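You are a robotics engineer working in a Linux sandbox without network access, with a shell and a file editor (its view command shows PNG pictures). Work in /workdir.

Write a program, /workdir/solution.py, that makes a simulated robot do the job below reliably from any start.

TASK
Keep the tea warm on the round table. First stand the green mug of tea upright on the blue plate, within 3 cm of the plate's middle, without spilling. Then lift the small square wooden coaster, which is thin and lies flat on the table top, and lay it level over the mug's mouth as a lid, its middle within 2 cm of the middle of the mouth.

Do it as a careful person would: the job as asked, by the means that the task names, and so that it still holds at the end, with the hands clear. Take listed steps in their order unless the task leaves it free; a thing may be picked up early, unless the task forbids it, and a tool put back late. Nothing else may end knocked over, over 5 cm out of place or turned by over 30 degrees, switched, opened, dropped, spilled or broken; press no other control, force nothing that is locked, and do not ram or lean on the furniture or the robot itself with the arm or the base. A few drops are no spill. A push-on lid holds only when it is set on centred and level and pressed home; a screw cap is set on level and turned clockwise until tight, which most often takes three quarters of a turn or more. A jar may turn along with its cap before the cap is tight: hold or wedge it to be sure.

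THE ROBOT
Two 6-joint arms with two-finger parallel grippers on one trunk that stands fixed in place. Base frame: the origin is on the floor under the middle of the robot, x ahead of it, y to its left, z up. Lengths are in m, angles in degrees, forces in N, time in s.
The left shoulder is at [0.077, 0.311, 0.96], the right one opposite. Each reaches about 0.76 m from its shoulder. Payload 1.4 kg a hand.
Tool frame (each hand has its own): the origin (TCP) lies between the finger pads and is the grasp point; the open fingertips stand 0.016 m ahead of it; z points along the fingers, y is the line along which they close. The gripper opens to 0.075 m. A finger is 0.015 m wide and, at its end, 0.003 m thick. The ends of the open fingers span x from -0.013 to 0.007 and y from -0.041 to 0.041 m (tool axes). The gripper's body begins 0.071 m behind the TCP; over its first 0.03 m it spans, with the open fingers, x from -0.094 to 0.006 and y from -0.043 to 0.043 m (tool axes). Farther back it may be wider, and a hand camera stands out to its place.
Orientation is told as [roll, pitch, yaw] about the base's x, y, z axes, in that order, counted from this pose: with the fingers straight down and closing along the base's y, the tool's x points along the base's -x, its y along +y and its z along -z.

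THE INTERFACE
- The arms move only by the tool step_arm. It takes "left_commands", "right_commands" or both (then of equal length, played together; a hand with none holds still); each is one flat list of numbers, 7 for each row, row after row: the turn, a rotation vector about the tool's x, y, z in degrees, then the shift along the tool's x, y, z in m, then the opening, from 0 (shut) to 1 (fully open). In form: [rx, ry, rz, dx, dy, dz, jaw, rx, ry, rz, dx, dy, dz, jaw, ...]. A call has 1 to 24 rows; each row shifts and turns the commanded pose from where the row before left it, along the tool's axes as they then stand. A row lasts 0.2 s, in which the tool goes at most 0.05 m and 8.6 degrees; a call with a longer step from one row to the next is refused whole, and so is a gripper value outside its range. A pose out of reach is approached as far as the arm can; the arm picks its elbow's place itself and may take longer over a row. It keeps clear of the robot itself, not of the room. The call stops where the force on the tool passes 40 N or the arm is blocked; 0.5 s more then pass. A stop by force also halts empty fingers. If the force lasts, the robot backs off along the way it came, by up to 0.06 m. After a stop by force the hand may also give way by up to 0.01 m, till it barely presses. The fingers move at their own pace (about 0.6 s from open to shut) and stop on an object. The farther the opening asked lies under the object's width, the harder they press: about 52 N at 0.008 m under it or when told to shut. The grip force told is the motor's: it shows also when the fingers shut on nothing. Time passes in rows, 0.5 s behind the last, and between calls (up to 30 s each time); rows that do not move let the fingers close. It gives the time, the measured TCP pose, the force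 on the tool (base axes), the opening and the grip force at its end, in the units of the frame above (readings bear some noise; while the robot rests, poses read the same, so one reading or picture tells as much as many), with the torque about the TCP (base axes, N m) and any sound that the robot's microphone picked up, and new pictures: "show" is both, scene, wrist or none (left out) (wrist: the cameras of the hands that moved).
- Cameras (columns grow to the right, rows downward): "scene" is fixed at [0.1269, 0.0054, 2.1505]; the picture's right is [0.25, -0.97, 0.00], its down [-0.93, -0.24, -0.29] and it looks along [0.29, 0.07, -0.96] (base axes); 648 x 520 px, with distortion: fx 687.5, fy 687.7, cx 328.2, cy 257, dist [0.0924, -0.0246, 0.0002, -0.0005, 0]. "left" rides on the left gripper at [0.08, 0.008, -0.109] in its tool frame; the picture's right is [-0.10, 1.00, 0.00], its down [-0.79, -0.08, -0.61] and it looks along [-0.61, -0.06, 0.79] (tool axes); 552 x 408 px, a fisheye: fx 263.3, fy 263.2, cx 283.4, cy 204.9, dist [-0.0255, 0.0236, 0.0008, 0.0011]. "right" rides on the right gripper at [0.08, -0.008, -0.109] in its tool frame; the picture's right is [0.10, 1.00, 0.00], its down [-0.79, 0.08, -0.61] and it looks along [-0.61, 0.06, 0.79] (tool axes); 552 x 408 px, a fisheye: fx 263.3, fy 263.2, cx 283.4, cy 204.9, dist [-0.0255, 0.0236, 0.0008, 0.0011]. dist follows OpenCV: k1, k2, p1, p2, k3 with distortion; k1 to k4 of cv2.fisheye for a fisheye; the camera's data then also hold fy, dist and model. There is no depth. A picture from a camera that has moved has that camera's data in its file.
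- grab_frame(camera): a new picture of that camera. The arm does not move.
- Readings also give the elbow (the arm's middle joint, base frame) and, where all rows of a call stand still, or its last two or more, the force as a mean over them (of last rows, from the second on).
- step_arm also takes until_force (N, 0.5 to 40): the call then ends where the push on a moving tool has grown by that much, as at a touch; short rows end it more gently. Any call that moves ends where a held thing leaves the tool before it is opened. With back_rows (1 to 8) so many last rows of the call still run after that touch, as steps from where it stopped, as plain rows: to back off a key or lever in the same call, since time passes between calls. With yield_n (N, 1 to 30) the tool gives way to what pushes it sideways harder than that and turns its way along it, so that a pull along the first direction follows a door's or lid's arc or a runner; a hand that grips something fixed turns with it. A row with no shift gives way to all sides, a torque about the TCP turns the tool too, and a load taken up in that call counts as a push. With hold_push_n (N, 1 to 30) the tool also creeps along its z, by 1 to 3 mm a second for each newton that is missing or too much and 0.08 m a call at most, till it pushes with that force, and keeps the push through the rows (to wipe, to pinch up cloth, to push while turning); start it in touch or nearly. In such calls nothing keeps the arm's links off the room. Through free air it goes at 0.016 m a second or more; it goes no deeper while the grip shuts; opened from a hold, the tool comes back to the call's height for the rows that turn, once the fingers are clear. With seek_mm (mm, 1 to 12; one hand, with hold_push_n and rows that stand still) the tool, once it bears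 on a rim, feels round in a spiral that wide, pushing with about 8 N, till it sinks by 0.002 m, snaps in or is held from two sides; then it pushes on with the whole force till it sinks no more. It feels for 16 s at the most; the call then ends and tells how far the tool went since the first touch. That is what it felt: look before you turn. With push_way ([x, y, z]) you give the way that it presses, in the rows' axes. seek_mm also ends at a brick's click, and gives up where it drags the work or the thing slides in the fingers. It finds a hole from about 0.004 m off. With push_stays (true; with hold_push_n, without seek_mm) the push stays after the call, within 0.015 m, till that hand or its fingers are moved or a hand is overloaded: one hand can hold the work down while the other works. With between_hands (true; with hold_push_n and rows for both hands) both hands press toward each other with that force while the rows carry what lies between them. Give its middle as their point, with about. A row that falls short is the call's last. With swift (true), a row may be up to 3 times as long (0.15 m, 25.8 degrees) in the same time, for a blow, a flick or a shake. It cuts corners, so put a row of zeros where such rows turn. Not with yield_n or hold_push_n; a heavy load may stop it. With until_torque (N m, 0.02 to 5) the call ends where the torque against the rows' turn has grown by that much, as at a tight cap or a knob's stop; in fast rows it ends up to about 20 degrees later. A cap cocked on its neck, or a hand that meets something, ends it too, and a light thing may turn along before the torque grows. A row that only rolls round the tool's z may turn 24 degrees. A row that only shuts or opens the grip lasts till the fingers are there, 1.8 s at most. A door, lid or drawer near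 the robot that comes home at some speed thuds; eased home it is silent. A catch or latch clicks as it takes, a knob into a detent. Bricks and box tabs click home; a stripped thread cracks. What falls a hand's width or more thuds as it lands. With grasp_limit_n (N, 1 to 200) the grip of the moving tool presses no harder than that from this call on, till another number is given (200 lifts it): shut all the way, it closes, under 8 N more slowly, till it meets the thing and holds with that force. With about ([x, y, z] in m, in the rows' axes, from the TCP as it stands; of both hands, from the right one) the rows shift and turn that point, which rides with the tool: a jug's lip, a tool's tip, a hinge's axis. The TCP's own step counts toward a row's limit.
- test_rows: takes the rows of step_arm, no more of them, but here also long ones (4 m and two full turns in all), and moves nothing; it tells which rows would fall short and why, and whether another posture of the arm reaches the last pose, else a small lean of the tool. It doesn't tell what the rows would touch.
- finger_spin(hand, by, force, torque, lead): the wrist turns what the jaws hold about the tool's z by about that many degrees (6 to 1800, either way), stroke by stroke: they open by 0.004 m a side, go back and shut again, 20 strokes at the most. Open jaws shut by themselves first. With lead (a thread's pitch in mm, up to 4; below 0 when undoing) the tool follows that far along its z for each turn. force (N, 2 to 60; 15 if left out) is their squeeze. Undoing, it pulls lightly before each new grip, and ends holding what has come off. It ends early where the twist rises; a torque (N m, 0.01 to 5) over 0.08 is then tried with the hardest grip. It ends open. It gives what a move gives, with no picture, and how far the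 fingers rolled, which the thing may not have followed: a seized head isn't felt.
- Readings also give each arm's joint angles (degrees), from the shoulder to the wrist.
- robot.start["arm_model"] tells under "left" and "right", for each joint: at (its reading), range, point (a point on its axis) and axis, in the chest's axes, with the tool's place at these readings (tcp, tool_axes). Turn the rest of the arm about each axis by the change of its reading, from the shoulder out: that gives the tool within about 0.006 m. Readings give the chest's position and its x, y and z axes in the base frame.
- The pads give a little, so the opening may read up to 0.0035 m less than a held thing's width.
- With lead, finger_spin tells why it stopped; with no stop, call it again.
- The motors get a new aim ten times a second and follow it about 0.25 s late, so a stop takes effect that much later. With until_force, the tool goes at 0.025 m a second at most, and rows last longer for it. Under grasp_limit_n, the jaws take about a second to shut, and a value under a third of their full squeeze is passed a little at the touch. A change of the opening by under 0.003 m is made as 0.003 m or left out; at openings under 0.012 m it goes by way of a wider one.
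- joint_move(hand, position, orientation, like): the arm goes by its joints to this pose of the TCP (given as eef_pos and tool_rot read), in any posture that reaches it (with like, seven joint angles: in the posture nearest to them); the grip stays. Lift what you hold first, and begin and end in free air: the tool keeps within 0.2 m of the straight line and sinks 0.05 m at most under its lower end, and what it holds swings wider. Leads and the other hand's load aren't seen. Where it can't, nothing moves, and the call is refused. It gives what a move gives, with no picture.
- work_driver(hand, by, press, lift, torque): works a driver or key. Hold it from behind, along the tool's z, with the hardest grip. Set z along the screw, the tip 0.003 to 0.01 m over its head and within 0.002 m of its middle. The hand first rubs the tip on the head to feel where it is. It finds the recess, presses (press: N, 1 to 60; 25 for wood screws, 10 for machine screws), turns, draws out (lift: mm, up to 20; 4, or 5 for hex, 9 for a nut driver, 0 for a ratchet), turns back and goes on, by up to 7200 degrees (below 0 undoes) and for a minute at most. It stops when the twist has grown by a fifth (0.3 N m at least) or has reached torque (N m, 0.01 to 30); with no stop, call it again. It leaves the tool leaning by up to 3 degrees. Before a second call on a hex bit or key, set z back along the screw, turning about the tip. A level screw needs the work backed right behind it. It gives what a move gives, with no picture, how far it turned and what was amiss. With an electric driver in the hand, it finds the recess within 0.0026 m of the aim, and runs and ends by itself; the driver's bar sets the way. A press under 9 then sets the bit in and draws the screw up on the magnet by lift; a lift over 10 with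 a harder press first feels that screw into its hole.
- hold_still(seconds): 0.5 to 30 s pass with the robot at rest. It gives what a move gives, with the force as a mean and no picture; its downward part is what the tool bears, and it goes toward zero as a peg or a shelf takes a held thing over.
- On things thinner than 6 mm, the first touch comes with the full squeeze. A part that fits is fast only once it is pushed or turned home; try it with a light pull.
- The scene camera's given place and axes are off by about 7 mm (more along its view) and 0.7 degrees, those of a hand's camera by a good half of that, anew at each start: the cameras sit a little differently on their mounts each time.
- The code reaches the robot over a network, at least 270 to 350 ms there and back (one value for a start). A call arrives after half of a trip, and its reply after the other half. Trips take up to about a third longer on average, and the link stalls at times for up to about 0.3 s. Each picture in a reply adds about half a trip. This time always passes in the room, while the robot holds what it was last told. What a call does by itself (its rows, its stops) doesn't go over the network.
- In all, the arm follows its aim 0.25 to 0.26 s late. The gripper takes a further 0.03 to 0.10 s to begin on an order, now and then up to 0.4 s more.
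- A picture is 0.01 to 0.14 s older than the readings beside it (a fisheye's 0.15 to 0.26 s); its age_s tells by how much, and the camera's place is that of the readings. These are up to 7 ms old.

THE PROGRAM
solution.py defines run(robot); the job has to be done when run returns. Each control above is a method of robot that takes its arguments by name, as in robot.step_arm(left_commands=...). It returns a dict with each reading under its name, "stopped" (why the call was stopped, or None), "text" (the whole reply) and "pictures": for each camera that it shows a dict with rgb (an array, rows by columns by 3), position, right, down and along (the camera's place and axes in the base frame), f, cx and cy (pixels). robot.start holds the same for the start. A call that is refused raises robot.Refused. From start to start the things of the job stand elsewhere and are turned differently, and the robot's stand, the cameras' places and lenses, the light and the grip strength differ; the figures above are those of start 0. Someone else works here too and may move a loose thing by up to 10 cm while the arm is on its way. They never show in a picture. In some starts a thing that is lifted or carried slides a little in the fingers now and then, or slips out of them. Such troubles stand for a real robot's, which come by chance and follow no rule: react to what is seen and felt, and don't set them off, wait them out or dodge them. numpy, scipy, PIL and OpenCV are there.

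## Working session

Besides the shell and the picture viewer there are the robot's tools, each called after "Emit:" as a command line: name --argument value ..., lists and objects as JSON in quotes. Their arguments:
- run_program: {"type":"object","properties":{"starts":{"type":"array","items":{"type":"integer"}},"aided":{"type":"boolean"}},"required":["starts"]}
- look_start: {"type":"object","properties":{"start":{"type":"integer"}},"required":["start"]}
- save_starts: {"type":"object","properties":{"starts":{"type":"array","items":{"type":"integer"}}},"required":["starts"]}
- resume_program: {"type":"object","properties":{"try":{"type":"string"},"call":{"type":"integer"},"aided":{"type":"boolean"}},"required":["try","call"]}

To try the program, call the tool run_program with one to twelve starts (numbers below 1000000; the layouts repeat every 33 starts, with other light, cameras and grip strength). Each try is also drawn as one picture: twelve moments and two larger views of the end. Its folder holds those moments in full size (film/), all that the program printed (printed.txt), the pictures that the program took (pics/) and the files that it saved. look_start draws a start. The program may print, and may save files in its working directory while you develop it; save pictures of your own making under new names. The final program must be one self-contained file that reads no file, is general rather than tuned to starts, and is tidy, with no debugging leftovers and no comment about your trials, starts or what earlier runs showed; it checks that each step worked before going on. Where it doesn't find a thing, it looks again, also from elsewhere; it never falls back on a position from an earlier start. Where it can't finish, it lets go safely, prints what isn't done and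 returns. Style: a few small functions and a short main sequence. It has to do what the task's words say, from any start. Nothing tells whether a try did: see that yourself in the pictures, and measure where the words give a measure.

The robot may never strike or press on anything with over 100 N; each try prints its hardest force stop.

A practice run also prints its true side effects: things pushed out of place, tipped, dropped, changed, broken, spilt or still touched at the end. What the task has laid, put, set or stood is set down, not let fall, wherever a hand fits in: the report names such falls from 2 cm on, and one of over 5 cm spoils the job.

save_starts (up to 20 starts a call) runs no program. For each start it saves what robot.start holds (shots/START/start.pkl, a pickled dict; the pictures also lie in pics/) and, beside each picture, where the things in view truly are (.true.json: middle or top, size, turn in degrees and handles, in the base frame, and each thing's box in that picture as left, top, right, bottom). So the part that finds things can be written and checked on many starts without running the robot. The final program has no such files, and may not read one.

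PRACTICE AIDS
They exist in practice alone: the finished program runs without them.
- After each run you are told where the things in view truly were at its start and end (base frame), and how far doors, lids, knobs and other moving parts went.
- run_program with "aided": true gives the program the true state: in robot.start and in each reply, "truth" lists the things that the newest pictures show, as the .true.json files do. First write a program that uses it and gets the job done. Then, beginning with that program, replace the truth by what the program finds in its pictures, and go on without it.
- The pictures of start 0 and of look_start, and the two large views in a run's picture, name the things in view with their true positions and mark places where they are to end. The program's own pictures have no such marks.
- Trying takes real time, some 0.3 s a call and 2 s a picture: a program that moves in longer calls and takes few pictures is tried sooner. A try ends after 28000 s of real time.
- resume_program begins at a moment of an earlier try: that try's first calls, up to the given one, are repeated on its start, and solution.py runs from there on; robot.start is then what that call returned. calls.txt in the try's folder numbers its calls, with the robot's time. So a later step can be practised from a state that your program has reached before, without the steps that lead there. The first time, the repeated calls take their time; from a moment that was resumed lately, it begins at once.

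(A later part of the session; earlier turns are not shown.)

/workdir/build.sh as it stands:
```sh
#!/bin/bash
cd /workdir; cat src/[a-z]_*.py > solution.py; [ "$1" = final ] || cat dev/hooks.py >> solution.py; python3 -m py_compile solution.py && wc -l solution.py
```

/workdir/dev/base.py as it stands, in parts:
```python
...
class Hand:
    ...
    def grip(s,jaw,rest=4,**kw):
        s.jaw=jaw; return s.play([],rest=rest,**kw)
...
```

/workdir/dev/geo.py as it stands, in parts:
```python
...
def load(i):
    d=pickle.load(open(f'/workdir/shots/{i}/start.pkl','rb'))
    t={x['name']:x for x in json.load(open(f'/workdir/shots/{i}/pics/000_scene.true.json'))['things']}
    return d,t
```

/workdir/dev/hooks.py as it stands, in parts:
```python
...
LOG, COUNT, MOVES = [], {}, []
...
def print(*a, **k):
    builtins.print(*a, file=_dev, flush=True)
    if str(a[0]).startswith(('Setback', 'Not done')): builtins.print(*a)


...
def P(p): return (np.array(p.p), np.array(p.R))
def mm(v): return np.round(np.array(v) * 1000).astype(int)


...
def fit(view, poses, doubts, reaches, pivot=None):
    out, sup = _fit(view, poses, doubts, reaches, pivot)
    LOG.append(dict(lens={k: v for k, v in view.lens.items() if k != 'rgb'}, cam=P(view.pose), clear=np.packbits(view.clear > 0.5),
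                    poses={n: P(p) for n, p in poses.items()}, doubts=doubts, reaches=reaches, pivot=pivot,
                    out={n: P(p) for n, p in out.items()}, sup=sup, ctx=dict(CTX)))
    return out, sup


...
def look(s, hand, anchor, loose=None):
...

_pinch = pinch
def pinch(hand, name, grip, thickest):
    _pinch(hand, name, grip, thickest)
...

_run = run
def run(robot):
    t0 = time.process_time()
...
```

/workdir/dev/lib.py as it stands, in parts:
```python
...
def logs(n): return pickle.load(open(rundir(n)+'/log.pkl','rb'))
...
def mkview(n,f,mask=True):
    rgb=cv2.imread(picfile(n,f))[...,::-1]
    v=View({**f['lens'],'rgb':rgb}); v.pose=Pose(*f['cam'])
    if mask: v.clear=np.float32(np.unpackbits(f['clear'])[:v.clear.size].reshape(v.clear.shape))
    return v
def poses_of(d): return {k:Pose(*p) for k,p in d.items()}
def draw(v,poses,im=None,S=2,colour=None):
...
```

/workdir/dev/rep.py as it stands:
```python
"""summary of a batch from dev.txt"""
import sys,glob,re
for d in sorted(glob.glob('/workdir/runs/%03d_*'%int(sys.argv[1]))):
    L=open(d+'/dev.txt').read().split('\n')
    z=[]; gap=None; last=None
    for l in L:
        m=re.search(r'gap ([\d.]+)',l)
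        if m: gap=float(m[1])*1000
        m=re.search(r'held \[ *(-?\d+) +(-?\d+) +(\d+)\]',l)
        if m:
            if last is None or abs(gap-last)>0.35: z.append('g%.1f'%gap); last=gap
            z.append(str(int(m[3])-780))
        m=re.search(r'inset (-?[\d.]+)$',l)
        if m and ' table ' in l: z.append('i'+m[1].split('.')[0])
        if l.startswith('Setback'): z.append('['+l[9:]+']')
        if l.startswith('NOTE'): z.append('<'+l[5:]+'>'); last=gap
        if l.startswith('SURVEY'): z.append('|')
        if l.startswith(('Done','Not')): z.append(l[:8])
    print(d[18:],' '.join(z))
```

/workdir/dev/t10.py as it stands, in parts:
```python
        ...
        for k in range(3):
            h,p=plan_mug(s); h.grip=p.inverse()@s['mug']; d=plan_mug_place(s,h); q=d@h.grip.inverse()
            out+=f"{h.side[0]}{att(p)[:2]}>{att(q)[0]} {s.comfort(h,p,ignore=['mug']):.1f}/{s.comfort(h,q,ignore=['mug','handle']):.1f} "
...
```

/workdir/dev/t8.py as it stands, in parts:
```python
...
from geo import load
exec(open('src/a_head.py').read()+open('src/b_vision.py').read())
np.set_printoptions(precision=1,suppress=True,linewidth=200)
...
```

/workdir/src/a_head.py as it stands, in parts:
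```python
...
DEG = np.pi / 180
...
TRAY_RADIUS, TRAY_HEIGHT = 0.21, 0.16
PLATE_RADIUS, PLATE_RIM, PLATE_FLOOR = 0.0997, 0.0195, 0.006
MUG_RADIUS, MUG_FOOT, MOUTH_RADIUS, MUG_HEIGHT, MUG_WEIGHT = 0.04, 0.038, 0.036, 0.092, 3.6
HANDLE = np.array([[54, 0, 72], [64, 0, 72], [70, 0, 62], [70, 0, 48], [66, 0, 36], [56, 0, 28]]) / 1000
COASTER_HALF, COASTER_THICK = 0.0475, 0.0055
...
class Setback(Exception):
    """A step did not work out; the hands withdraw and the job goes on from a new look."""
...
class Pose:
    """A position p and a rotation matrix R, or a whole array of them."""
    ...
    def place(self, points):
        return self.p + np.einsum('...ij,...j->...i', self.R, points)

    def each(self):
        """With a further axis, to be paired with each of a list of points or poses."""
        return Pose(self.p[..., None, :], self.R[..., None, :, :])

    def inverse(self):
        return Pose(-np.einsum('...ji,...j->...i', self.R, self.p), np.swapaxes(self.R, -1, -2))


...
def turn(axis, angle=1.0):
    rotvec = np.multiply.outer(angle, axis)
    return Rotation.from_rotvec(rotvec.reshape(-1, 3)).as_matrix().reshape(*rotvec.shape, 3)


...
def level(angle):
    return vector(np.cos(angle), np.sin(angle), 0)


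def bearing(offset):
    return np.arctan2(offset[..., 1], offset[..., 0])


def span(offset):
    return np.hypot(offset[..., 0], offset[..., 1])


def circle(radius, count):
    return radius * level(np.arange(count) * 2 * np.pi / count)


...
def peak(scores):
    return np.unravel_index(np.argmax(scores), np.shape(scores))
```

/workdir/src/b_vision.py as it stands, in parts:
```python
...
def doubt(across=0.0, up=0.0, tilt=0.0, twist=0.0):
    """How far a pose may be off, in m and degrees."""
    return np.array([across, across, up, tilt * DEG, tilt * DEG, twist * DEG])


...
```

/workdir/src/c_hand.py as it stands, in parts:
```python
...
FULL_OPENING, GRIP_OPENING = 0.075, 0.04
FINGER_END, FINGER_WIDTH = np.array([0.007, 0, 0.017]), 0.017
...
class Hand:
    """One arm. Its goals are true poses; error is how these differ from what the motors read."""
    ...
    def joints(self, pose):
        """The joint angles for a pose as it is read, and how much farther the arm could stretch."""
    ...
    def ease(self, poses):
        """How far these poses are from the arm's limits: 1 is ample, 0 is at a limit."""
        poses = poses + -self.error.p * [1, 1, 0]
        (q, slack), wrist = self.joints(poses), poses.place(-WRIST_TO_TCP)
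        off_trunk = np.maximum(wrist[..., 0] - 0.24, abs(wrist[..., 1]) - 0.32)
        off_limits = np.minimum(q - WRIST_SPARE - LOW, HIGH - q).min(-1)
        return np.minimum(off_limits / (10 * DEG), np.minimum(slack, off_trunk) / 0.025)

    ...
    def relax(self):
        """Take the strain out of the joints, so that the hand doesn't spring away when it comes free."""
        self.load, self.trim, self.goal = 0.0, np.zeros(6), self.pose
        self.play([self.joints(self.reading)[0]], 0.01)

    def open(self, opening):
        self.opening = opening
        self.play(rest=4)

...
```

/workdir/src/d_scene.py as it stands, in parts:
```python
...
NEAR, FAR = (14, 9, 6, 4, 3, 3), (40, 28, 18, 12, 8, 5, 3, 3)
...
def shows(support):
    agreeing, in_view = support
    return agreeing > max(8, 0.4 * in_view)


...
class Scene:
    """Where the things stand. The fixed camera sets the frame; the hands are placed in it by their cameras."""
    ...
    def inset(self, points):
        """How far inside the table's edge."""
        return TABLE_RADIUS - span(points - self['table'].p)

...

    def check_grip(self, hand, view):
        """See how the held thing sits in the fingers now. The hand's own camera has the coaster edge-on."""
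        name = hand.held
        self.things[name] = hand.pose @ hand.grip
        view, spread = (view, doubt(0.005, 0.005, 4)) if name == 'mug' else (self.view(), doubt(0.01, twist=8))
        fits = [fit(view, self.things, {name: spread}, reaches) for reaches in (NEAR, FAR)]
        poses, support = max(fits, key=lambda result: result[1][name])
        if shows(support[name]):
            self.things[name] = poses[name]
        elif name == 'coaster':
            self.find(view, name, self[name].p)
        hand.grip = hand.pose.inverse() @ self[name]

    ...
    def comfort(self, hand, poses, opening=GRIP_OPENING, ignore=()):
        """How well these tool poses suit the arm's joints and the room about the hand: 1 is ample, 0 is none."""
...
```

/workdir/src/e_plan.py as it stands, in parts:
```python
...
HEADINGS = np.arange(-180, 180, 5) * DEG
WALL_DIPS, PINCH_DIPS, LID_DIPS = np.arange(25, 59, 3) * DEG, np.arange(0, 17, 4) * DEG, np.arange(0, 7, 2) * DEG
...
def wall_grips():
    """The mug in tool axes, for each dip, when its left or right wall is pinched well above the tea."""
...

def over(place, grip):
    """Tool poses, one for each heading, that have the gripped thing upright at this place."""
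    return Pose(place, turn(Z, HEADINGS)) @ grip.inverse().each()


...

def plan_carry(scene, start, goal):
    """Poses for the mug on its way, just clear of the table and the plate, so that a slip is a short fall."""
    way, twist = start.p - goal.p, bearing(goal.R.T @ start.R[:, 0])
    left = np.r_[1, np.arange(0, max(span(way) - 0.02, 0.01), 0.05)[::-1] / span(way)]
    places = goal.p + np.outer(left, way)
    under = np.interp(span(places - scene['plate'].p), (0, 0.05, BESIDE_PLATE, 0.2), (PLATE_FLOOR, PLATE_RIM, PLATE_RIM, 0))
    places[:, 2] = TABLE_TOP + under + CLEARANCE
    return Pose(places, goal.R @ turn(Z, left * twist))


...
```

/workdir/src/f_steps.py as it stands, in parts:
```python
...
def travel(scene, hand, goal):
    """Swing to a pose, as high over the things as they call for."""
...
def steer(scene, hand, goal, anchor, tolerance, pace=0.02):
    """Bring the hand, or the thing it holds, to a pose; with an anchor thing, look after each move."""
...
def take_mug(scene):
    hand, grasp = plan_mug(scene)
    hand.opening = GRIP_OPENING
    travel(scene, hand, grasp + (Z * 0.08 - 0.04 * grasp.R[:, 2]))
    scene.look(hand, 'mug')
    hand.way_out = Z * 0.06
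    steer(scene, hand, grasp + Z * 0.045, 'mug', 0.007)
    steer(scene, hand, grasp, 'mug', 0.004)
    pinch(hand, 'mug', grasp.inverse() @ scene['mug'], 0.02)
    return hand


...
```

Emit:
run_program --starts '[12,18,31,9,29,3]' --aided true

```text
start 12: the program ran to its end; ended at 67 s after 36 calls; force stops 0; side effects: none; picture: runs/020_start12/film.png
truly, at the start (base frame, m): green mug middle [0.561, 0.208, 0.826], turned -90.0 degrees; waffle plate top [0.546, -0.056, 0.786], turned -5.0 degrees; wooden coaster middle [0.593, -0.24, 0.783], turned -60.0 degrees; side plate middle [0.546, -0.056, 0.79], turned -5.0 degrees
truly, at the end (base frame, m): green mug middle [0.543, -0.077, 0.832], turned -111.0 degrees; waffle plate top [0.546, -0.056, 0.786], turned -5.0 degrees; wooden coaster middle [0.593, -0.24, 0.783], turned -60.0 degrees
truly, parts that move: bamboo turntable turns from 0 (shut) to 360 (open) degrees: 0 at the start, 0 to 0 on the way, 0 at the end

start 18: the program ran to its end; ended at 66 s after 36 calls; force stops 0; side effects: none; picture: runs/020_start18/film.png
truly, at the start (base frame, m): green mug middle [0.562, 0.2, 0.826], turned -90.0 degrees; waffle plate top [0.491, -0.047, 0.786], turned 0.0 degrees; wooden coaster middle [0.562, -0.262, 0.783], turned 156.0 degrees; side plate middle [0.491, -0.047, 0.79], turned 0.0 degrees
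truly, at the end (base frame, m): green mug middle [0.491, -0.065, 0.832], turned -105.0 degrees; waffle plate top [0.491, -0.047, 0.786], turned 0.0 degrees; wooden coaster middle [0.562, -0.262, 0.783], turned 156.0 degrees

start 31: the program ran to its end; ended at 393 s after 158 calls; force stops 0; side effects: none; picture: runs/020_start31/film.png
truly, at the start (base frame, m): green mug middle [0.648, 0.232, 0.826], turned -90.0 degrees; waffle plate top [0.691, -0.048, 0.786], turned 165.0 degrees; wooden coaster middle [0.663, -0.248, 0.783], turned 59.0 degrees
truly, at the end (base frame, m): green mug middle [0.594, 0.033, 0.839], turned -103.0 degrees; waffle plate top [0.691, -0.048, 0.786], turned 165.0 degrees; wooden coaster middle [0.663, -0.248, 0.783], turned 59.0 degrees
Setback: the mug has left the fingers
Setback: the right hand doesn't see the mug where it was
Setback: the right hand doesn't see the mug where it was
Setback: the right hand doesn't see the mug where it was
Setback: the right hand doesn't see the mug where it was
Setback: the right hand doesn't see the mug where it was
Setback: the right hand doesn't see the mug where it was
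Setback: the right hand doesn't see the mug where it was
Setback: the right hand doesn't see the mug where it was
Setback: the right hand doesn't see the mug where it was
Setback: the right hand doesn't see the mug where it was
Setback: the right hand doesn't see the mug where it was
Setback: the right hand doesn't see the mug where it was
Setback: the right hand doesn't see the mug where it was
Setback: the right hand doesn't see the mug where it was
Setback: the right hand doesn't see the mug where it was
Setback: the right hand doesn't see the mug where it was
Setback: the right hand doesn't see the mug where it was
Setback: the right hand doesn't see the mug where it was
Setback: the right hand doesn't see the mug where it was
Setback: the right hand doesn't see the mug where it was
Setback: the right hand doesn't see the mug where it was
Setback: the right hand doesn't see the mug where it was
Not done: the mug on the plate, and the lid on the mug.

start 9: the program ran to its end; ended at 128 s after 73 calls; force stops 0; side effects: none; picture: runs/020_start9/film.png
truly, at the start (base frame, m): green mug middle [0.642, 0.15, 0.826], turned -90.0 degrees; waffle plate top [0.73, -0.082, 0.786], turned -100.0 degrees; wooden coaster middle [0.573, -0.295, 0.783], turned 173.0 degrees
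truly, at the end (base frame, m): green mug middle [0.73, -0.098, 0.832], turned -96.0 degrees; waffle plate top [0.73, -0.082, 0.786], turned -100.0 degrees; wooden coaster middle [0.573, -0.295, 0.783], turned 173.0 degrees
truly, parts that move: bamboo turntable turns from 0 (shut) to 360 (open) degrees: 0 at the start, 0 to 0 on the way, 0 at the end

start 29: the program ran to its end; ended at 110 s after 63 calls; force stops 0; side effects: none; picture: runs/020_start29/film.png
truly, at the start (base frame, m): green mug middle [0.613, 0.167, 0.826], turned -90.0 degrees; waffle plate top [0.644, -0.11, 0.786], turned -71.0 degrees; wooden coaster middle [0.689, -0.34, 0.783], turned -1.0 degrees; side plate middle [0.644, -0.11, 0.79], turned -71.0 degrees
truly, at the end (base frame, m): green mug middle [0.646, -0.123, 0.832], turned -100.0 degrees; waffle plate top [0.644, -0.11, 0.786], turned -71.0 degrees; wooden coaster middle [0.689, -0.34, 0.783], turned -1.0 degrees
truly, parts that move: bamboo turntable turns from 0 (shut) to 360 (open) degrees: 0 at the start, 0 to 0 on the way, 0 at the end

start 3: the program ran to its end; ended at 60 s after 32 calls; force stops 0; side effects: none; picture: runs/020_start3/film.png
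truly, at the start (base frame, m): green mug middle [0.616, 0.221, 0.826], turned -90.0 degrees; waffle plate top [0.525, 0.003, 0.786], turned -166.0 degrees; wooden coaster middle [0.548, -0.19, 0.783], turned 171.0 degrees; side plate middle [0.525, 0.003, 0.79], turned -166.0 degrees
truly, at the end (base frame, m): green mug middle [0.526, -0.014, 0.832], turned -105.0 degrees; waffle plate top [0.525, 0.003, 0.786], turned -166.0 degrees; wooden coaster middle [0.548, -0.19, 0.783], turned 171.0 degrees
truly, parts that move: bamboo turntable turns from 0 (shut) to 360 (open) degrees: 0 at the start, 0 to 0 on the way, 0 at the end
```

```bash
cd /workdir; python3 dev/rep.py 20
```

```text
start12 | <dip 49 gap 0.0083> 8 14 11 10 34 18 10 | Done: th
start18 | <dip 58 gap 0.0074> 10 13 11 11 32 19 9 | Done: th
start29 | <dip 51 gap 0.0079> 8 14 7 11 12 30 20 4 | <dip 39 gap 0.0083> 13 24 22 19 10 | Done: th
start3 | <dip 58 gap 0.0078> 12 10 28 19 9 | Done: th
start31 | <dip 48 gap 0.0084> 10 10 10 12 12 21 3 | <dip 27 gap 0.0077> 9 23 39 29 [the mug has left the fingers] | [the right hand doesn't see the mug where it was] | [the right hand doesn't see the mug where it was] | [the right hand doesn't see the mug where it was] | [the right hand doesn't see the mug where it was] | [the right hand doesn't see the mug where it was] | [the right hand doesn't see the mug where it was] | [the right hand doesn't see the mug where it was] | [the right hand doesn't see the mug where it was] | [the right hand doesn't see the mug where it was] | [the right hand doesn't see the mug where it was] | [the right hand doesn't see the mug where it was] | [the right hand doesn't see the mug where it was] | [the right hand doesn't see the mug where it was] | [the right hand doesn't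 see the mug where it was] | [the right hand doesn't see the mug where it was] | [the right hand doesn't see the mug where it was] | [the right hand doesn't see the mug where it was] | [the right hand doesn't see the mug where it was] | [the right hand doesn't see the mug where it was] | [the right hand doesn't see the mug where it was] | [the right hand doesn't see the mug where it was] | [the right hand doesn't see the mug where it was] Not done
start9 | <dip 49 gap 0.0072> 10 11 11 7 11 11 12 13 17 14 3 | <dip 24 gap 0.0092> 5 12 29 29 14 8 | Done: th
```

```bash
cd /workdir; grep -n -B14 -A10 "mug has left" runs/020_start31/dev.txt | cut -c1-290; cat dev/t21.py
```

```text
45-   look 042_right mug err [  5 -13 -15] [-2.1  2.1 -0.4] chg [ 1 -1  0] miss [ 0 -1  2] [ 0.2 -0.3  0.2] t60/66 p36/36 m57/66 c0/0|t60/66 p35/36 m58/66 c0/0  
46- 43 t80 r pinch/pinch/open [548  96 870] miss [ 1 -1  2] F [-0.5, -0.5, 3.0] gap 0.0077 trim [-0.   0.2 -0.2  0.1  0.   0. ]  q [40.2 46.  -4.2 72.7  0.4  0.1]
47- 44 t81 r pinch/pinch/relax [548  97 871] miss [0 0 1] F [-0.9, -2.0, -0.8] gap 0.0077 trim [0. 0. 0. 0. 0. 0.]  q [40.3 45.9 -4.3 72.9  0.3  0. ]
48- 45 t83 r bear/move/drive [549  96 873] miss [1 0 3] F [-0.6, -1.1, -3.5] gap 0.0077 trim [0. 0. 0. 0. 0. 0.]  q [40.2 45.8 -4.4 72.8  0.2 -0.1]
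49-NOTE dip 27 gap 0.0077
50- 46 t84 r run/move_mug/drive [548  94 882] miss [-3 -3 -9] F [0.8, 1.2, -8.7] gap 0.0074 trim [0. 0. 0. 0. 0. 0.]  q [40.1 44.9 -7.  78.8  0.3 -0. ]
51-   look 047_right plate err [  2 -13 -17] [-2.3  2.7 -0.3] chg [-3  0 -3] miss [ -6  -2 -11] [-1.3  1.7  0.1] t63/63 p38/36 c0/0|t63/63 p37/36 c0/0|m52/60|m52/60 held [566  67 789] tilt [2.6 0.8] grip [ 78 -35  44] 
52- 48 t87 r steer/move/drive [547  96 893] miss [0 1 1] F [5.9, 4.0, -6.6] gap 0.0074 trim [ 0.  -0.1 -0.1 -0.4  0.   0. ]  q [40.3 43.7 -6.2 77.  -0.4 -0.4]
53-   look 049_right plate err [  2 -15 -17] [-2.3  2.7  0. ] chg [ 0 -2  0] miss [ 0 -1  1] [0.2 0.5 0.3] t64/66 p33/33 c0/0|t65/66 p33/33 c0/0|m57/60|m57/60 held [572  69 803] tilt [-0.8 -1.1] grip [ 78 -35  45] 
54- 50 t90 r run/move_mug/drive [564  82 906] miss [0 2 5] F [-7.6, -6.1, -4.3] gap 0.0074 trim [ 0.  -0.2  0.2 -0.8  0.  -0.1]  q [ 38.3  43.9 -10.5  81.7   0.4  -0.8]
55-   look 051_right plate err [  0 -12 -15] [-2.1  2.8  0. ] chg [-1  3  2] miss [-2  5  8] [ 0.7 -0.4  0.3] t73/83 p25/23 c0/0|t73/83 p25/23 c0/0|m54/61|m54/61 held [587  59 819] tilt [-0.8 -1. ] grip [ 78 -35  45] 
56- 52 t92 r steer/move/drive [562  81 899] miss [-3  1 -2] F [-5.5, -3.1, -3.7] gap 0.0074 trim [-0.  -0.   0.2 -0.7 -0.1 -0.1]  q [ 38.   44.5 -10.6  82.8   0.5  -0.8]
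57-   look 053_right plate err [  0 -11 -15] [-2.1  2.7  0.1] chg [0 0 0] miss [-3  1 -2] [-0.1  0.5  0.1] t76/86 p28/28 c0/0|t76/86 p28/28 c0/0|m52/60|m52/60 held [584  54 809] tilt [1.3 0.7] grip [ 78 -35  45] 
58- 55 t97 r run/move_mug/drive [624  42 947] miss [0 0 0] F [-0.8, -0.4, 0.4] gap 0.0000 trim [0. 0. 0. 0. 0. 0.]  q [ 31.6  45.2 -15.5  78.1   2.8  -2.9]
59:Setback: the mug has left the fingers
60- 56 t98 r withdraw/let_go/relax [624  42 947] miss [0 0 0] F [0.2, -0.5, -0.4] gap 0.0000 trim [0. 0. 0. 0. 0. 0.]  q [ 31.6  45.2 -15.5  78.    2.8  -2.9]
61- 57 t100 r let_go/move/drive [ 623   41 1008] miss [ 0 -1  1] F [-0.8, 1.1, -2.9] gap 0.0000 trim [0. 0. 0. 0. 0. 0.]  q [ 31.5  42.1 -23.9  89.1   2.8  -2.9]
62- 58 t105 r withdraw/travel/drive [ 331 -430 1033] miss [1 0 3] F [-0.9, 1.5, -0.9] gap 0.0000 trim [0. 0. 0. 0. 0. 0.]  q [-33.2  -8.5   9.5 156.   27.8 -47.3]
63-SURVEY {'table': ([1061, -33, 780], 0), 'plate': ([691, -56, 780], 0), 'mug': ([587, 52, 780], -93), 'coaster': ([662, -256, 780], 59)} inset 132 m24/36 p71/82 m24/36 c38/49
64-TRUTH {'green mug': ([0.594, 0.033, 0.839], -103.0, 21), 'waffle plate': ([0.691, -0.048, 0.786], 165.0, None), 'wooden coaster': ([0.663, -0.248, 0.783], 59.0, 0)}
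65- 60 t111 r take_mug/travel/drive [574   5 971] miss [-1  0  4] F [-4.2, -3.2, -2.5] gap 0.0400 trim [0. 0. 0. 0. 0. 0.]  q [31.9 31.4 -3.8 86.5 -1.4  1.2]
66-   look 061_right mug err [  0 -11 -15] [-2.1  2.7  0.1] chg [0 0 0] miss [-1  0  4] [ 0.3 -0.3  0.1] t117/130 p41/41 m20/91 c0/0|t118/132 p41/41 m17/91 c0/0  
67-Setback: the right hand doesn't see the mug where it was
68- 62 t114 l withdraw/travel/drive [ 381  373 1080] miss [1 3 0] F [-3.2, -1.3, -4.2] gap 0.0403 trim [0. 0. 0. 0. 0. 0.]  q [ 22.1   2.2  -9.8 165.9 -28.6  54.2]
69- 63 t118 r withdraw/travel/drive [ 381 -370 1081] miss [1 0 1] F [2.7, -0.9, 3.0] gap 0.0400 trim [0. 0. 0. 0. 0. 0.]  q [-20.3  -0.7  -8.2 164.1  30.6 -48.4]
import sys; sys.path.insert(0,'/workdir/dev')
from lib import *
ims=[];labs=[]
for n,c in [a.split(':') for a in sys.argv[1:]]:
    fs=[f for f in logs(n) if int(f['lens']['file'][:3])==int(c)][:2]; v=mkview(n,fs[0])
    R=[fit(v,poses_of(f['poses']),f['doubts'],f['reaches'],f['pivot']) for f in fs]
    p,s=max(R,key=lambda r:sum(np.sqrt(a) for a,_ in r[1].values())); print({k:np.round(x) for k,x in s.items()}, mm(p['coaster'].p), mm(Pose(*fs[0]['poses']['coaster']).p))
    ims.append(draw(v,p)[::-1,::-1].copy()); labs.append(c)
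sheet(ims,'/workdir/dev/a.png',2,0.75,labs)
```

View /workdir/runs/020_start31/film.png

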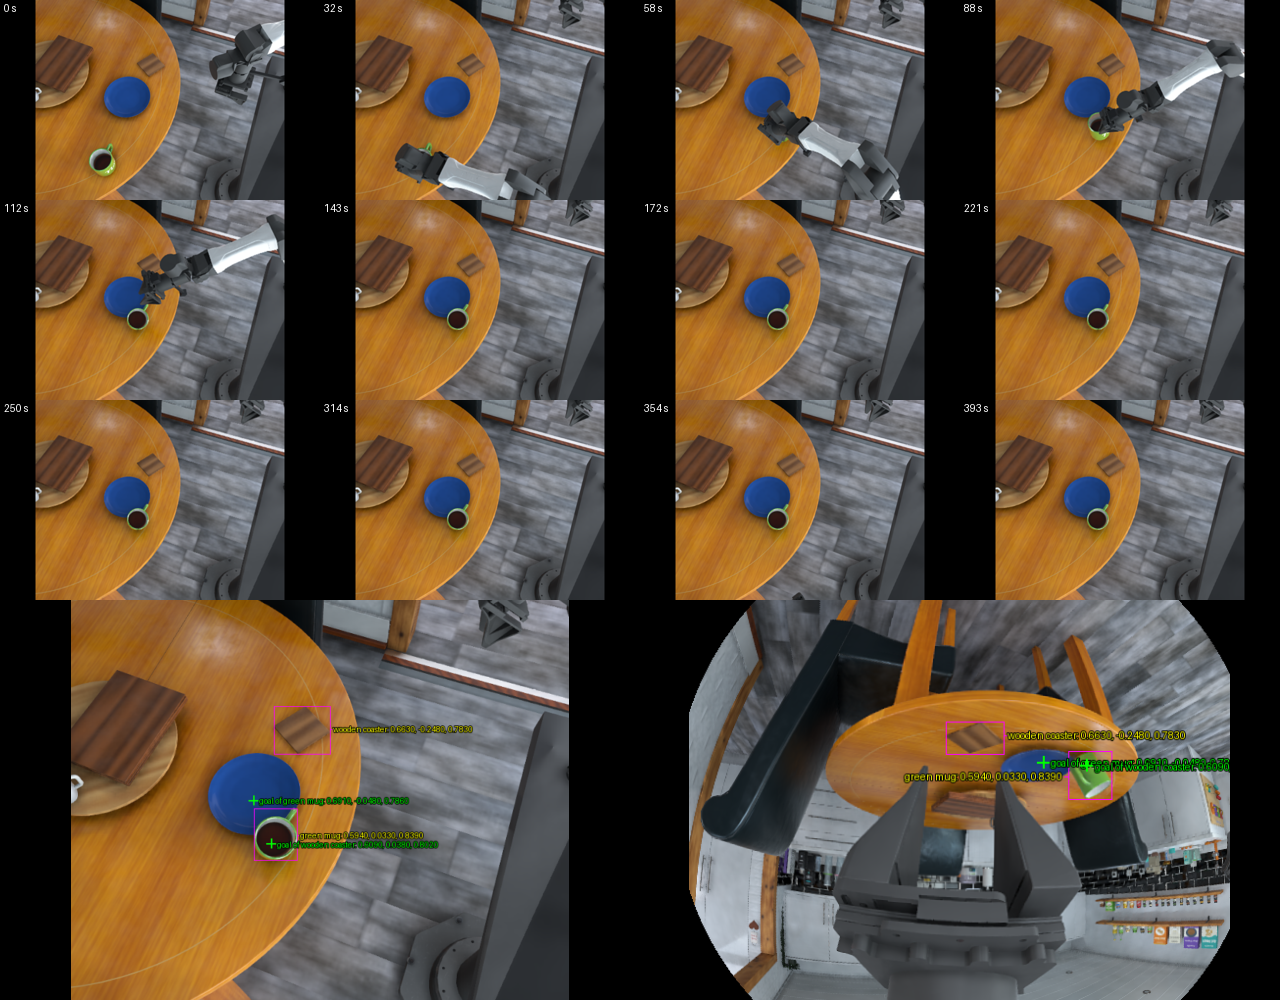

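```bash
cd /workdir; python3 - <<'E'
def sub(f,a,b):
    s=open(f).read(); assert s.count(a)==1,(f,a,s.count(a)); open(f,'w').write(s.replace(a,b))
a_,c,d,e,f='src/a_head.py','src/c_hand.py','src/d_scene.py','src/e_plan.py','src/f_steps.py'
sub(a_,"MUG_RADIUS, MUG_FOOT, MOUTH_RADIUS, MUG_HEIGHT, MUG_WEIGHT = 0.04, 0.038, 0.036, 0.092, 3.6\n",
"MUG_RADIUS, MUG_FOOT, MOUTH_RADIUS, MUG_HEIGHT, TEA_LEVEL, MUG_WEIGHT = 0.04, 0.038, 0.036, 0.092, 0.049, 3.6\n")
sub(d,"< 0.024","< 0.018")
sub(d,'''    def check_grip(self, hand, view):''','''    def find_lean(self, hand):
        """A mug that has slipped may lean on the plate's rim: try some slants under its mouth. True if it leans."""
        view, mug = self.look(hand, 'plate'), self['mug']
        mouth = mug.place(Z * MUG_HEIGHT)
        slants = turn(np.cross(Z, level(bearing(mouth - self['plate'].p))), np.array([-12, 0, 12, 24]) * DEG)
        guesses = Pose(mouth + Z * 0.004, slants @ mug.R) @ Pose(-Z * MUG_HEIGHT)
        fits = [fit(view, {'mug': guess}, {'mug': doubt(0.005, 0.005, 5)}, FAR) for guess in guesses]
        poses, support = max(fits, key=lambda result: result[1]['mug'])
        leans = shows(support['mug']) and span(poses['mug'].R[:, 2]) > 4 * DEG
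        if leans:
            self.things['mug'] = poses['mug']
        return leans

    def check_grip(self, hand, view):''')
s=open(e).read()
a=s.index('def over('); b=s.index('def plan_carry')
s=s[:a]+'''def over(place, grip, slant=np.eye(3)):
    """Tool poses, one for each heading, that have the gripped thing at this place: upright, or at this slant."""
    return Pose(place, slant @ turn(Z, HEADINGS)) @ grip.inverse().each()


def wrist_yaw(hand, poses):
    return abs(hand.joints(poses)[0][..., 4])


def mug_comfort(scene, hand, poses, ignore=('mug', 'handle')):
    return np.minimum(scene.comfort(hand, poses, ignore=ignore), hand.ease(poses + Z * 0.05))


def plate_middle(scene):
    return scene['plate'].p + Z * PLATE_FLOOR


def delivery(scene, hand):
    """How well the hand could stand the mug on the plate with each grip."""
    return mug_comfort(scene, hand, over(plate_middle(scene), wall_grips())).max(-1, keepdims=True)


def plan_mug(scene, hands):
    """The hand and its pose to take the mug; if no hand reaches both mug and plate, one to bring it nearer."""
    mug = scene['mug']
    poses = over(mug.p, wall_grips(), mug.R)
    dry = (poses.place(FINGER_END) - mug.place(Z * TEA_LEVEL))[..., 2] / 0.005
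    take = np.minimum([mug_comfort(scene, hand, poses, ['mug']) for hand in hands], dry)
    put = np.array([delivery(scene, hand) for hand in hands])
    both = np.minimum(take, put)
    scores = both if both.max() > min(0.5, put.max() - 0.3) else take
    turned = np.array([wrist_yaw(hand, poses) for hand in hands])
    side, *choice = peak(np.minimum(scores, 1.5) + WALL_DIPS[:, None, None] - 0.5 * turned)
    if scores[(side, *choice)] < 0:
        raise Setback('the mug or the plate is out of reach')
    return hands[side], poses[tuple(choice)]


def plan_handover(scene, hand):
    """A free place near the plate from which the mug can be brought on."""
    ring = scene['plate'].p + np.vstack([circle(PLATE_RADIUS + gap, 24) for gap in (0.075, 0.11)])
    free = ((scene.inset(ring) > 0.065) & (span(ring - scene['table'].p) > TRAY_RADIUS + 0.09)
            & (span(ring - scene['coaster'].p) > 0.14))
    if not free.any():
        raise Setback('there is no free place for the mug')
    both = hand, max(scene.hands, key=lambda other: delivery(scene, other).max())
    return max(ring[free], key=lambda place: min(mug_comfort(scene, h, over(place, hand.grip)).max() for h in both))


def plan_mug_place(scene, hand):
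    """Where the held mug goes: on the plate, unless another grip or hand would reach that far better."""
    poses = over(plate_middle(scene), hand.grip)
    best = max(delivery(scene, other).max() for other in scene.hands)
    if mug_comfort(scene, hand, poses).max() < min(0.2, best - 0.5):
        poses = over(plan_handover(scene, hand), hand.grip)
    return poses[np.argmax(mug_comfort(scene, hand, poses) - 0.6 * wrist_yaw(hand, poses))] @ hand.grip


'''+s[b:]
open(e,'w').write(s)
sub(f,'''    hand, grasp = plan_mug(scene)
    hand.opening = GRIP_OPENING
    travel(scene, hand, grasp + (Z * 0.08 - 0.04 * grasp.R[:, 2]))
    scene.look(hand, 'mug')
    hand.way_out = Z * 0.06
    steer(scene, hand, grasp + Z * 0.045, 'mug', 0.007)
''','''    hand, grasp = plan_mug(scene, scene.hands)
    hand.opening = GRIP_OPENING
    travel(scene, hand, grasp + (Z * 0.08 - 0.04 * grasp.R[:, 2]))
    if span(scene['mug'].p - scene['plate'].p) < PLATE_RADIUS + 2 * MUG_RADIUS and scene.find_lean(hand):
        hand, grasp = plan_mug(scene, [hand])
        travel(scene, hand, grasp + (0.08 * scene['mug'].R[:, 2] - 0.04 * grasp.R[:, 2]))
    scene.look(hand, 'mug')
    hand.way_out = 0.06 * scene['mug'].R[:, 2]
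    steer(scene, hand, grasp + 0.045 * scene['mug'].R[:, 2], 'mug', 0.007)
''')
sub('dev/hooks.py','_pinch = pinch\n','''_find_lean = Scene.find_lean
def find_lean(s, hand):
    r = _find_lean(s, hand)
    print('NOTE lean', r, mm(s['mug'].p), s['mug'].R[:2, 2] / DEG, ' '.join('%d/%d' % f['sup']['mug'] for f in LOG[-4:]), 'true tilt', s.robot.truth.get('green mug', {}).get('tilt'))
    return r
Scene.find_lean = find_lean

_pinch = pinch
''')
E
sed -i 's/plan_mug(s)/plan_mug(s,s.hands)/' dev/t10.py; ./build.sh
cat > dev/t24.py <<'E'
exec(open('dev/lib.py').read())
n='20_31'
fs=[f for f in logs(n) if int(f['lens']['file'][:3])==61]; f=fs[0]; v=mkview(n,f); P=poses_of(f['out']); v.pose=P['camera']
mug=Pose(*f['poses']['mug']); mouth = mug.place(Z * MUG_HEIGHT)
slants = turn(np.cross(Z, level(bearing(mouth - P['plate'].p))), np.array([-12, 0, 12, 24]) * DEG)
guesses = Pose(mouth + Z * 0.004, slants @ mug.R) @ Pose(-Z * MUG_HEIGHT)
R=[fit(v, {'mug': guess}, {'mug': doubt(0.005, 0.005, 5)}, FAR) for guess in guesses]
for p,s in R: print(mm(p['mug'].p),p['mug'].R[:2,2]/DEG,s)
p,s=max(R,key=lambda r:r[1]['mug'])
cv2.imwrite('dev/a.png',draw(v,{**P,**p})[::-1,::-1])
E
python3 dev/t24.py
```

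```text
1201 solution.py
[573.8  62.9 781.5] [  8.4 -12.9] {'mug': (np.float64(16.340399505813167), np.float64(91.28637988717813))}
[588.   50.9 781.4] [-0.4 -1.4] {'mug': (np.float64(18.724031450790278), np.float64(91.64944510511926))}
[604.4  34.7 793. ] [-14.1  12.2] {'mug': (np.float64(73.41942967818854), np.float64(95.24757042161244))}
[606.9  32.4 794.8] [-16.3  13.7] {'mug': (np.float64(70.91523201382248), np.float64(95.47865900244966))}
```

View /workdir/dev/a.png

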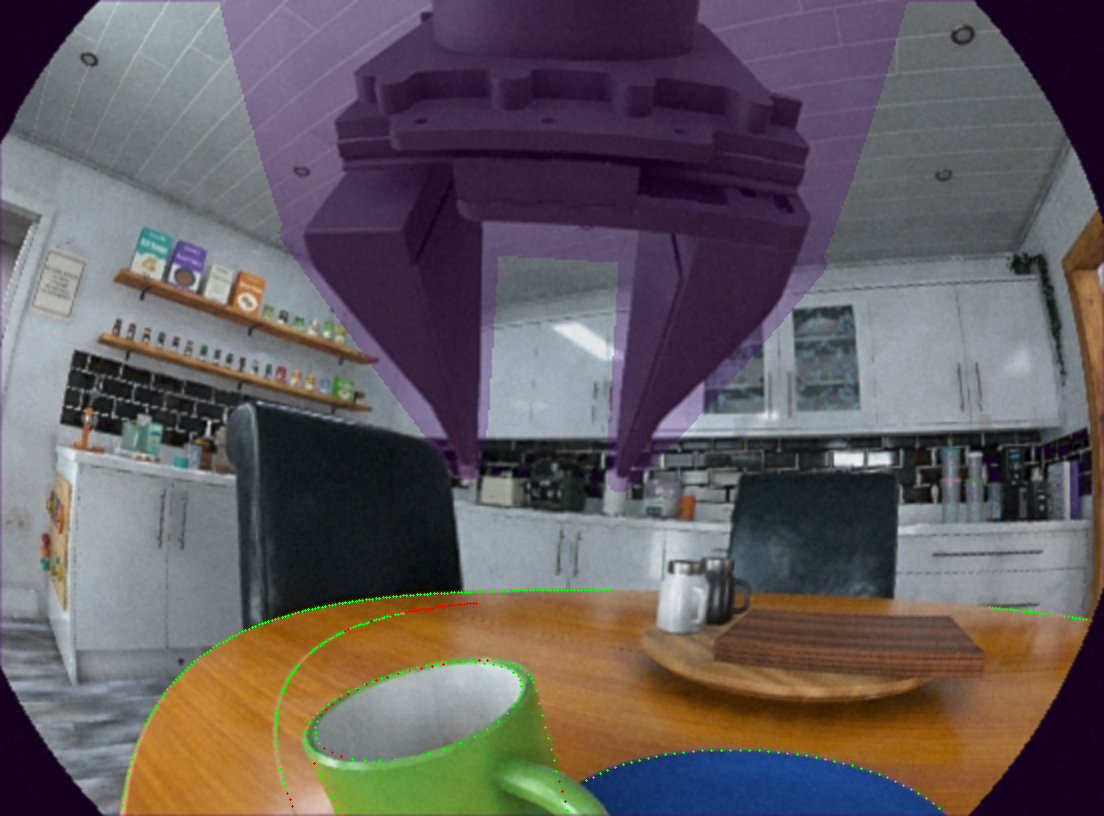

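```bash
cd /workdir; python3 - <<'E'
import pickle,numpy as np
s=open('dev/hooks.py').read()
key=lambda st: int(round(st['left_eef_pos'][0]*1e4))
starts=[31,3,12,18,5,20,9,24]; rs=[0.125,0.115,0.105,0.095,0.08,0.06,0.04,0.11]
tab={key(pickle.load(open(f'shots/{i}/start.pkl','rb'))):r for i,r in zip(starts,rs)}
s=s.replace("_run = run\n","""SCENE = []
_init = Scene.__init__
def init(s, robot):
    _init(s, robot); SCENE.append(s)
Scene.__init__ = init
DROP = %r
_drive = Hand.drive
def drive(s, goals, pace, learn=True):
    k = int(round(s.robot.start['left_eef_pos'][0] * 1e4))
    if s.held == 'mug' and k in DROP:
        plate = SCENE[0]['plate'].p; end = (goals[-1] @ s.grip).p; now = (s.pose @ s.grip).p
        if span(end - plate) < 0.01 and span(now - plate) > 0.13:
            r = DROP.pop(k); part = 1 - r / span(now - plate)
            _drive(s, (s.pose + (end - now) * [1, 1, 0] * part)[None], pace)
            print('NOTE drop at', r)
            s.held = None; s.open(0.016); s.load = 0.0; s.relax(); s.opening = 0.04
            raise Setback('test drop')
    _drive(s, goals, pace, learn)
Hand.drive = drive

_run = run
""" % tab)
open('dev/hooks.py','w').write(s); print(tab)
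E
./build.sh
```

```text
{2499: 0.125, 2408: 0.115, 2492: 0.105, 2558: 0.095, 2641: 0.08, 2538: 0.06, 2669: 0.04, 2775: 0.11}
1221 solution.py
```

Emit:
run_program --starts '[31,3,12,18,5,20,9,24]' --aided true

```text
start 31: the program ran to its end; ended at 233 s after 132 calls; force stops 0; side effects: none; picture: runs/021_start31/film.png
truly, at the start (base frame, m): green mug middle [0.648, 0.232, 0.826], turned -90.0 degrees; waffle plate top [0.691, -0.048, 0.786], turned 165.0 degrees; wooden coaster middle [0.663, -0.248, 0.783], turned 59.0 degrees
truly, at the end (base frame, m): green mug middle [0.69, -0.063, 0.832], turned -99.0 degrees; waffle plate top [0.689, -0.052, 0.786], turned 160.0 degrees; wooden coaster middle [0.663, -0.248, 0.783], turned 59.0 degrees
truly, parts that move: bamboo turntable turns from 0 (shut) to 360 (open) degrees: 0 at the start, 0 to 0 on the way, 0 at the end
Setback: the mug has left the fingers
Setback: test drop

start 3: the program ran to its end; ended at 107 s after 57 calls; force stops 0; side effects: none; picture: runs/021_start3/film.png
truly, at the start (base frame, m): green mug middle [0.616, 0.221, 0.826], turned -90.0 degrees; waffle plate top [0.525, 0.003, 0.786], turned -166.0 degrees; wooden coaster middle [0.548, -0.19, 0.783], turned 171.0 degrees; side plate middle [0.525, 0.003, 0.79], turned -166.0 degrees
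truly, at the end (base frame, m): green mug middle [0.51, -0.001, 0.832], turned -160.0 degrees; waffle plate top [0.524, 0.003, 0.786], turned -167.0 degrees; wooden coaster middle [0.548, -0.19, 0.783], turned 171.0 degrees
truly, parts that move: bamboo turntable turns from 0 (shut) to 360 (open) degrees: 0 at the start, 0 to 0 on the way, 0 at the end
Setback: test drop

start 12: the program ran to its end; ended at 317 s after 137 calls; force stops 0; side effects: none; picture: runs/021_start12/film.png
truly, at the start (base frame, m): green mug middle [0.561, 0.208, 0.826], turned -90.0 degrees; waffle plate top [0.546, -0.056, 0.786], turned -5.0 degrees; wooden coaster middle [0.593, -0.24, 0.783], turned -60.0 degrees; side plate middle [0.546, -0.056, 0.79], turned -5.0 degrees
truly, at the end (base frame, m): green mug middle [0.539, 0.051, 0.837], turned -99.0 degrees; waffle plate top [0.548, -0.054, 0.795], turned -3.0 degrees; wooden coaster middle [0.593, -0.24, 0.783], turned -60.0 degrees
truly, parts that move: bamboo turntable turns from 0 (shut) to 360 (open) degrees: 0 at the start, 0 to 0 on the way, 0 at the end
Setback: a pose is out of reach
Setback: the left hand doesn't see the plate where it was
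Setback: the left hand doesn't see the plate where it was
Setback: the left hand doesn't see the plate where it was
Setback: the left hand doesn't see the plate where it was
Setback: the left hand doesn't see the plate where it was
Setback: the left hand doesn't see the plate where it was
Setback: the left hand doesn't see the plate where it was
Setback: the left hand doesn't see the plate where it was
Setback: the left hand doesn't see the plate where it was
Setback: the left hand doesn't see the plate where it was
Setback: the left hand doesn't see the plate where it was
Setback: the left hand doesn't see the plate where it was
Setback: the left hand doesn't see the plate where it was
Setback: the left hand doesn't see the plate where it was
Setback: the left hand doesn't see the plate where it was
Setback: the left hand doesn't see the plate where it was
Setback: the left hand doesn't see the plate where it was
Setback: the left hand doesn't see the plate where it was
Setback: the left hand doesn't see the plate where it was
Setback: the left hand doesn't see the plate where it was
Setback: the left hand doesn't see the plate where it was
Setback: the left hand doesn't see the plate where it was
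Setback: the left hand doesn't see the plate where it was
Not done: the mug on the plate, and the lid on the mug.

start 18: the program ran to its end; ended at 329 s after 137 calls; force stops 0; side effects: waffle plate was pushed out of place; picture: runs/021_start18/film.png
truly, at the start (base frame, m): green mug middle [0.562, 0.2, 0.826], turned -90.0 degrees; waffle plate top [0.491, -0.047, 0.786], turned 0.0 degrees; wooden coaster middle [0.562, -0.262, 0.783], turned 156.0 degrees; side plate middle [0.491, -0.047, 0.79], turned 0.0 degrees
truly, at the end (base frame, m): green mug middle [0.515, 0.021, 0.832], turned -97.0 degrees; waffle plate top [0.491, -0.044, 0.798], turned -2.0 degrees; wooden coaster middle [0.562, -0.262, 0.783], turned 156.0 degrees
Setback: test drop
Setback: the left hand doesn't see the plate where it was
Setback: the left hand doesn't see the plate where it was
Setback: the left hand doesn't see the plate where it was
Setback: the left hand doesn't see the plate where it was
Setback: the left hand doesn't see the plate where it was
Setback: the left hand doesn't see the plate where it was
Setback: the left hand doesn't see the plate where it was
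Setback: the left hand doesn't see the plate where it was
Setback: the left hand doesn't see the plate where it was
Setback: the left hand doesn't see the plate where it was
Setback: the left hand doesn't see the plate where it was
Setback: the left hand doesn't see the plate where it was
Setback: the left hand doesn't see the plate where it was
Setback: the left hand doesn't see the plate where it was
Setback: the left hand doesn't see the plate where it was
Setback: the left hand doesn't see the plate where it was
Setback: the left hand doesn't see the plate where it was
Setback: the left hand doesn't see the plate where it was
Setback: the left hand doesn't see the plate where it was
Setback: the left hand doesn't see the plate where it was
Setback: the left hand doesn't see the plate where it was
Setback: the left hand doesn't see the plate where it was
Setback: the left hand doesn't see the plate where it was
Not done: the mug on the plate, and the lid on the mug.

start 5: the program ran to its end; ended at 108 s after 59 calls; force stops 0; side effects: none; picture: runs/021_start5/film.png
truly, at the start (base frame, m): green mug middle [0.67, 0.139, 0.826], turned -90.0 degrees; waffle plate top [0.538, -0.058, 0.786], turned -3.0 degrees; wooden coaster middle [0.637, -0.294, 0.783], turned -28.0 degrees; side plate middle [0.538, -0.058, 0.79], turned -3.0 degrees
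truly, at the end (base frame, m): green mug middle [0.545, -0.077, 0.832], turned -79.0 degrees; waffle plate top [0.537, -0.058, 0.786], turned -4.0 degrees; wooden coaster middle [0.637, -0.294, 0.783], turned -28.0 degrees
truly, parts that move: bamboo turntable turns from 0 (shut) to 360 (open) degrees: 0 at the start, 0 to 0 on the way, 0 at the end
Setback: test drop

start 20: the program ran to its end; ended at 102 s after 55 calls; force stops 0; side effects: none; picture: runs/021_start20/film.png
truly, at the start (base frame, m): green mug middle [0.471, 0.185, 0.826], turned -90.0 degrees; waffle plate top [0.591, -0.034, 0.786], turned 33.0 degrees; wooden coaster middle [0.597, -0.251, 0.783], turned -126.0 degrees; side plate middle [0.591, -0.034, 0.79], turned 33.0 degrees
truly, at the end (base frame, m): green mug middle [0.595, -0.05, 0.832], turned -86.0 degrees; waffle plate top [0.591, -0.034, 0.786], turned 33.0 degrees; wooden coaster middle [0.597, -0.251, 0.783], turned -126.0 degrees
truly, parts that move: bamboo turntable turns from 0 (shut) to 360 (open) degrees: 0 at the start, 0 to 0 on the way, 0 at the end
Setback: test drop

start 9: the program ran to its end; ended at 259 s after 137 calls; force stops 0; side effects: none; picture: runs/021_start9/film.png
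truly, at the start (base frame, m): green mug middle [0.642, 0.15, 0.826], turned -90.0 degrees; waffle plate top [0.73, -0.082, 0.786], turned -100.0 degrees; wooden coaster middle [0.573, -0.295, 0.783], turned 173.0 degrees
truly, at the end (base frame, m): green mug middle [0.721, -0.091, 0.832], turned -135.0 degrees; waffle plate top [0.73, -0.082, 0.786], turned -100.0 degrees; wooden coaster middle [0.573, -0.295, 0.783], turned 173.0 degrees
truly, parts that move: bamboo turntable turns from 0 (shut) to 360 (open) degrees: 0 at the start, 0 to 0 on the way, 0 at the end
Setback: test drop
Setback: the right hand doesn't see the mug where it was
Setback: the right hand doesn't see the mug where it was
Setback: the right hand doesn't see the mug where it was
Setback: the right hand doesn't see the mug where it was

start 24: the program ran to its end; ended at 105 s after 59 calls; force stops 0; side effects: none; picture: runs/021_start24/film.png
truly, at the start (base frame, m): green mug middle [0.663, 0.237, 0.826], turned -90.0 degrees; waffle plate top [0.657, 0.005, 0.786], turned 5.0 degrees; wooden coaster middle [0.659, -0.189, 0.783], turned 73.0 degrees; side plate middle [0.657, 0.005, 0.79], turned 5.0 degrees
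truly, at the end (base frame, m): green mug middle [0.655, -0.012, 0.832], turned -120.0 degrees; waffle plate top [0.656, 0.005, 0.786], turned 4.0 degrees; wooden coaster middle [0.659, -0.189, 0.783], turned 73.0 degrees
truly, parts that move: bamboo turntable turns from 0 (shut) to 360 (open) degrees: 0 at the start, 0 to 0 on the way, 0 at the end
Setback: test drop
```

```bash
cd /workdir; python3 dev/rep.py 21 | cut -c1-700
```

```text
start12 | <dip 49 gap 0.0083> g7.8 7 10 12 10 33 <drop at 0.105> [a pose is out of reach] | [the left hand doesn't see the plate where it was] | [the left hand doesn't see the plate where it was] | [the left hand doesn't see the plate where it was] | [the left hand doesn't see the plate where it was] | [the left hand doesn't see the plate where it was] | [the left hand doesn't see the plate where it was] | [the left hand doesn't see the plate where it was] | [the left hand doesn't see the plate where it was] | [the left hand doesn't see the plate where it was] | [the left hand doesn't see the plate where it was] | [the left hand doesn't see the plate where it was] | [the left hand doesn't se
start18 | <dip 58 gap 0.0074> 9 13 14 10 29 <drop at 0.095> [test drop] | [the left hand doesn't see the plate where it was] | [the left hand doesn't see the plate where it was] | [the left hand doesn't see the plate where it was] | [the left hand doesn't see the plate where it was] | [the left hand doesn't see the plate where it was] | [the left hand doesn't see the plate where it was] | [the left hand doesn't see the plate where it was] | [the left hand doesn't see the plate where it was] | [the left hand doesn't see the plate where it was] | [the left hand doesn't see the plate where it was] | [the left hand doesn't see the plate where it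 was] | [the left hand doesn't see the plate where 
start20 | <dip 40 gap 0.0083> 13 10 g7.4 30 <drop at 0.06> [test drop] | <lean True [571  -5 792] [ 0.2 -5.8] 113/126 116/125 28/120 26/116 true tilt 6> <dip 46 gap 0.0085> 27 14 10 | Done: th
start24 | <dip 31 gap 0.0087> 2 15 8 28 <drop at 0.11> [test drop] | <lean True [661 135 797] [-0.5 21.9] 17/93 23/96 85/105 92/107 true tilt 22> <dip 29 gap 0.0071> 22 g6.5 28 19 18 10 | Done: th
start3 | <dip 58 gap 0.0078> 9 14 8 29 <drop at 0.115> [test drop] | <lean True [567 101 797] [ 8.8 18.7] 30/139 35/136 129/138 129/138 true tilt 21> <dip 52 gap 0.0090> g8.6 27 28 15 10 | Done: th
start31 | <dip 48 gap 0.0083> 10 10 9 [the mug has left the fingers] | <dip 55 gap 0.0079> g10.8 4 g3.6 3 5 10 12 2 | <dip 54 gap 0.0070> 8 10 21 4 | <lean False [569  71 780] [0. 0.] 61/99 71/100 69/101 17/105 true tilt 0> <dip 28 gap 0.0082> 5 25 29 <drop at 0.125> [test drop] | <lean True [604  33 792] [-14.3  11.8] 12/88 11/90 77/95 74/95 true tilt 20> <dip 25 gap 0.0092> g7.8 25 24 27 g7.1 15 9 | Done: th
start5 | <dip 34 gap 0.0080> 5 13 7 9 32 <drop at 0.08> [test drop] | <lean True [606  18 798] [ -9.9 -13.2] 106/118 24/116 24/117 20/118 true tilt 17> <dip 44 gap 0.0084> 28 12 15 10 | Done: th
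start9 | <dip 48 gap 0.0076> 9 6 10 12 13 10 8 12 14 4 | <dip 25 gap 0.0076> 3 9 30 <drop at 0.04> [test drop] | <lean False [700 -69 786] [0. 0.] 54/90 69/93 66/94 28/89 true tilt 0> [the right hand doesn't see the mug where it was] | <lean False [700 -69 786] [0. 0.] 59/90 72/93 65/94 31/91 true tilt 0> [the right hand doesn't see the mug where it was] | <lean False [700 -69 786] [0. 0.] 59/90 72/92 68/94 30/88 true tilt 0> [the right hand doesn't see the mug where it was] | <lean False [700 -69 786] [0. 0.] 58/91 71/94 64/94 31/91 true tilt 0> [the right hand doesn't see the mug where it was] | <lean False [700 -69 786] [0. 0.] 57/91 73/93 66/95 30/91 true tilt 0> <dip 25 gap 0.0083> g7.3
```

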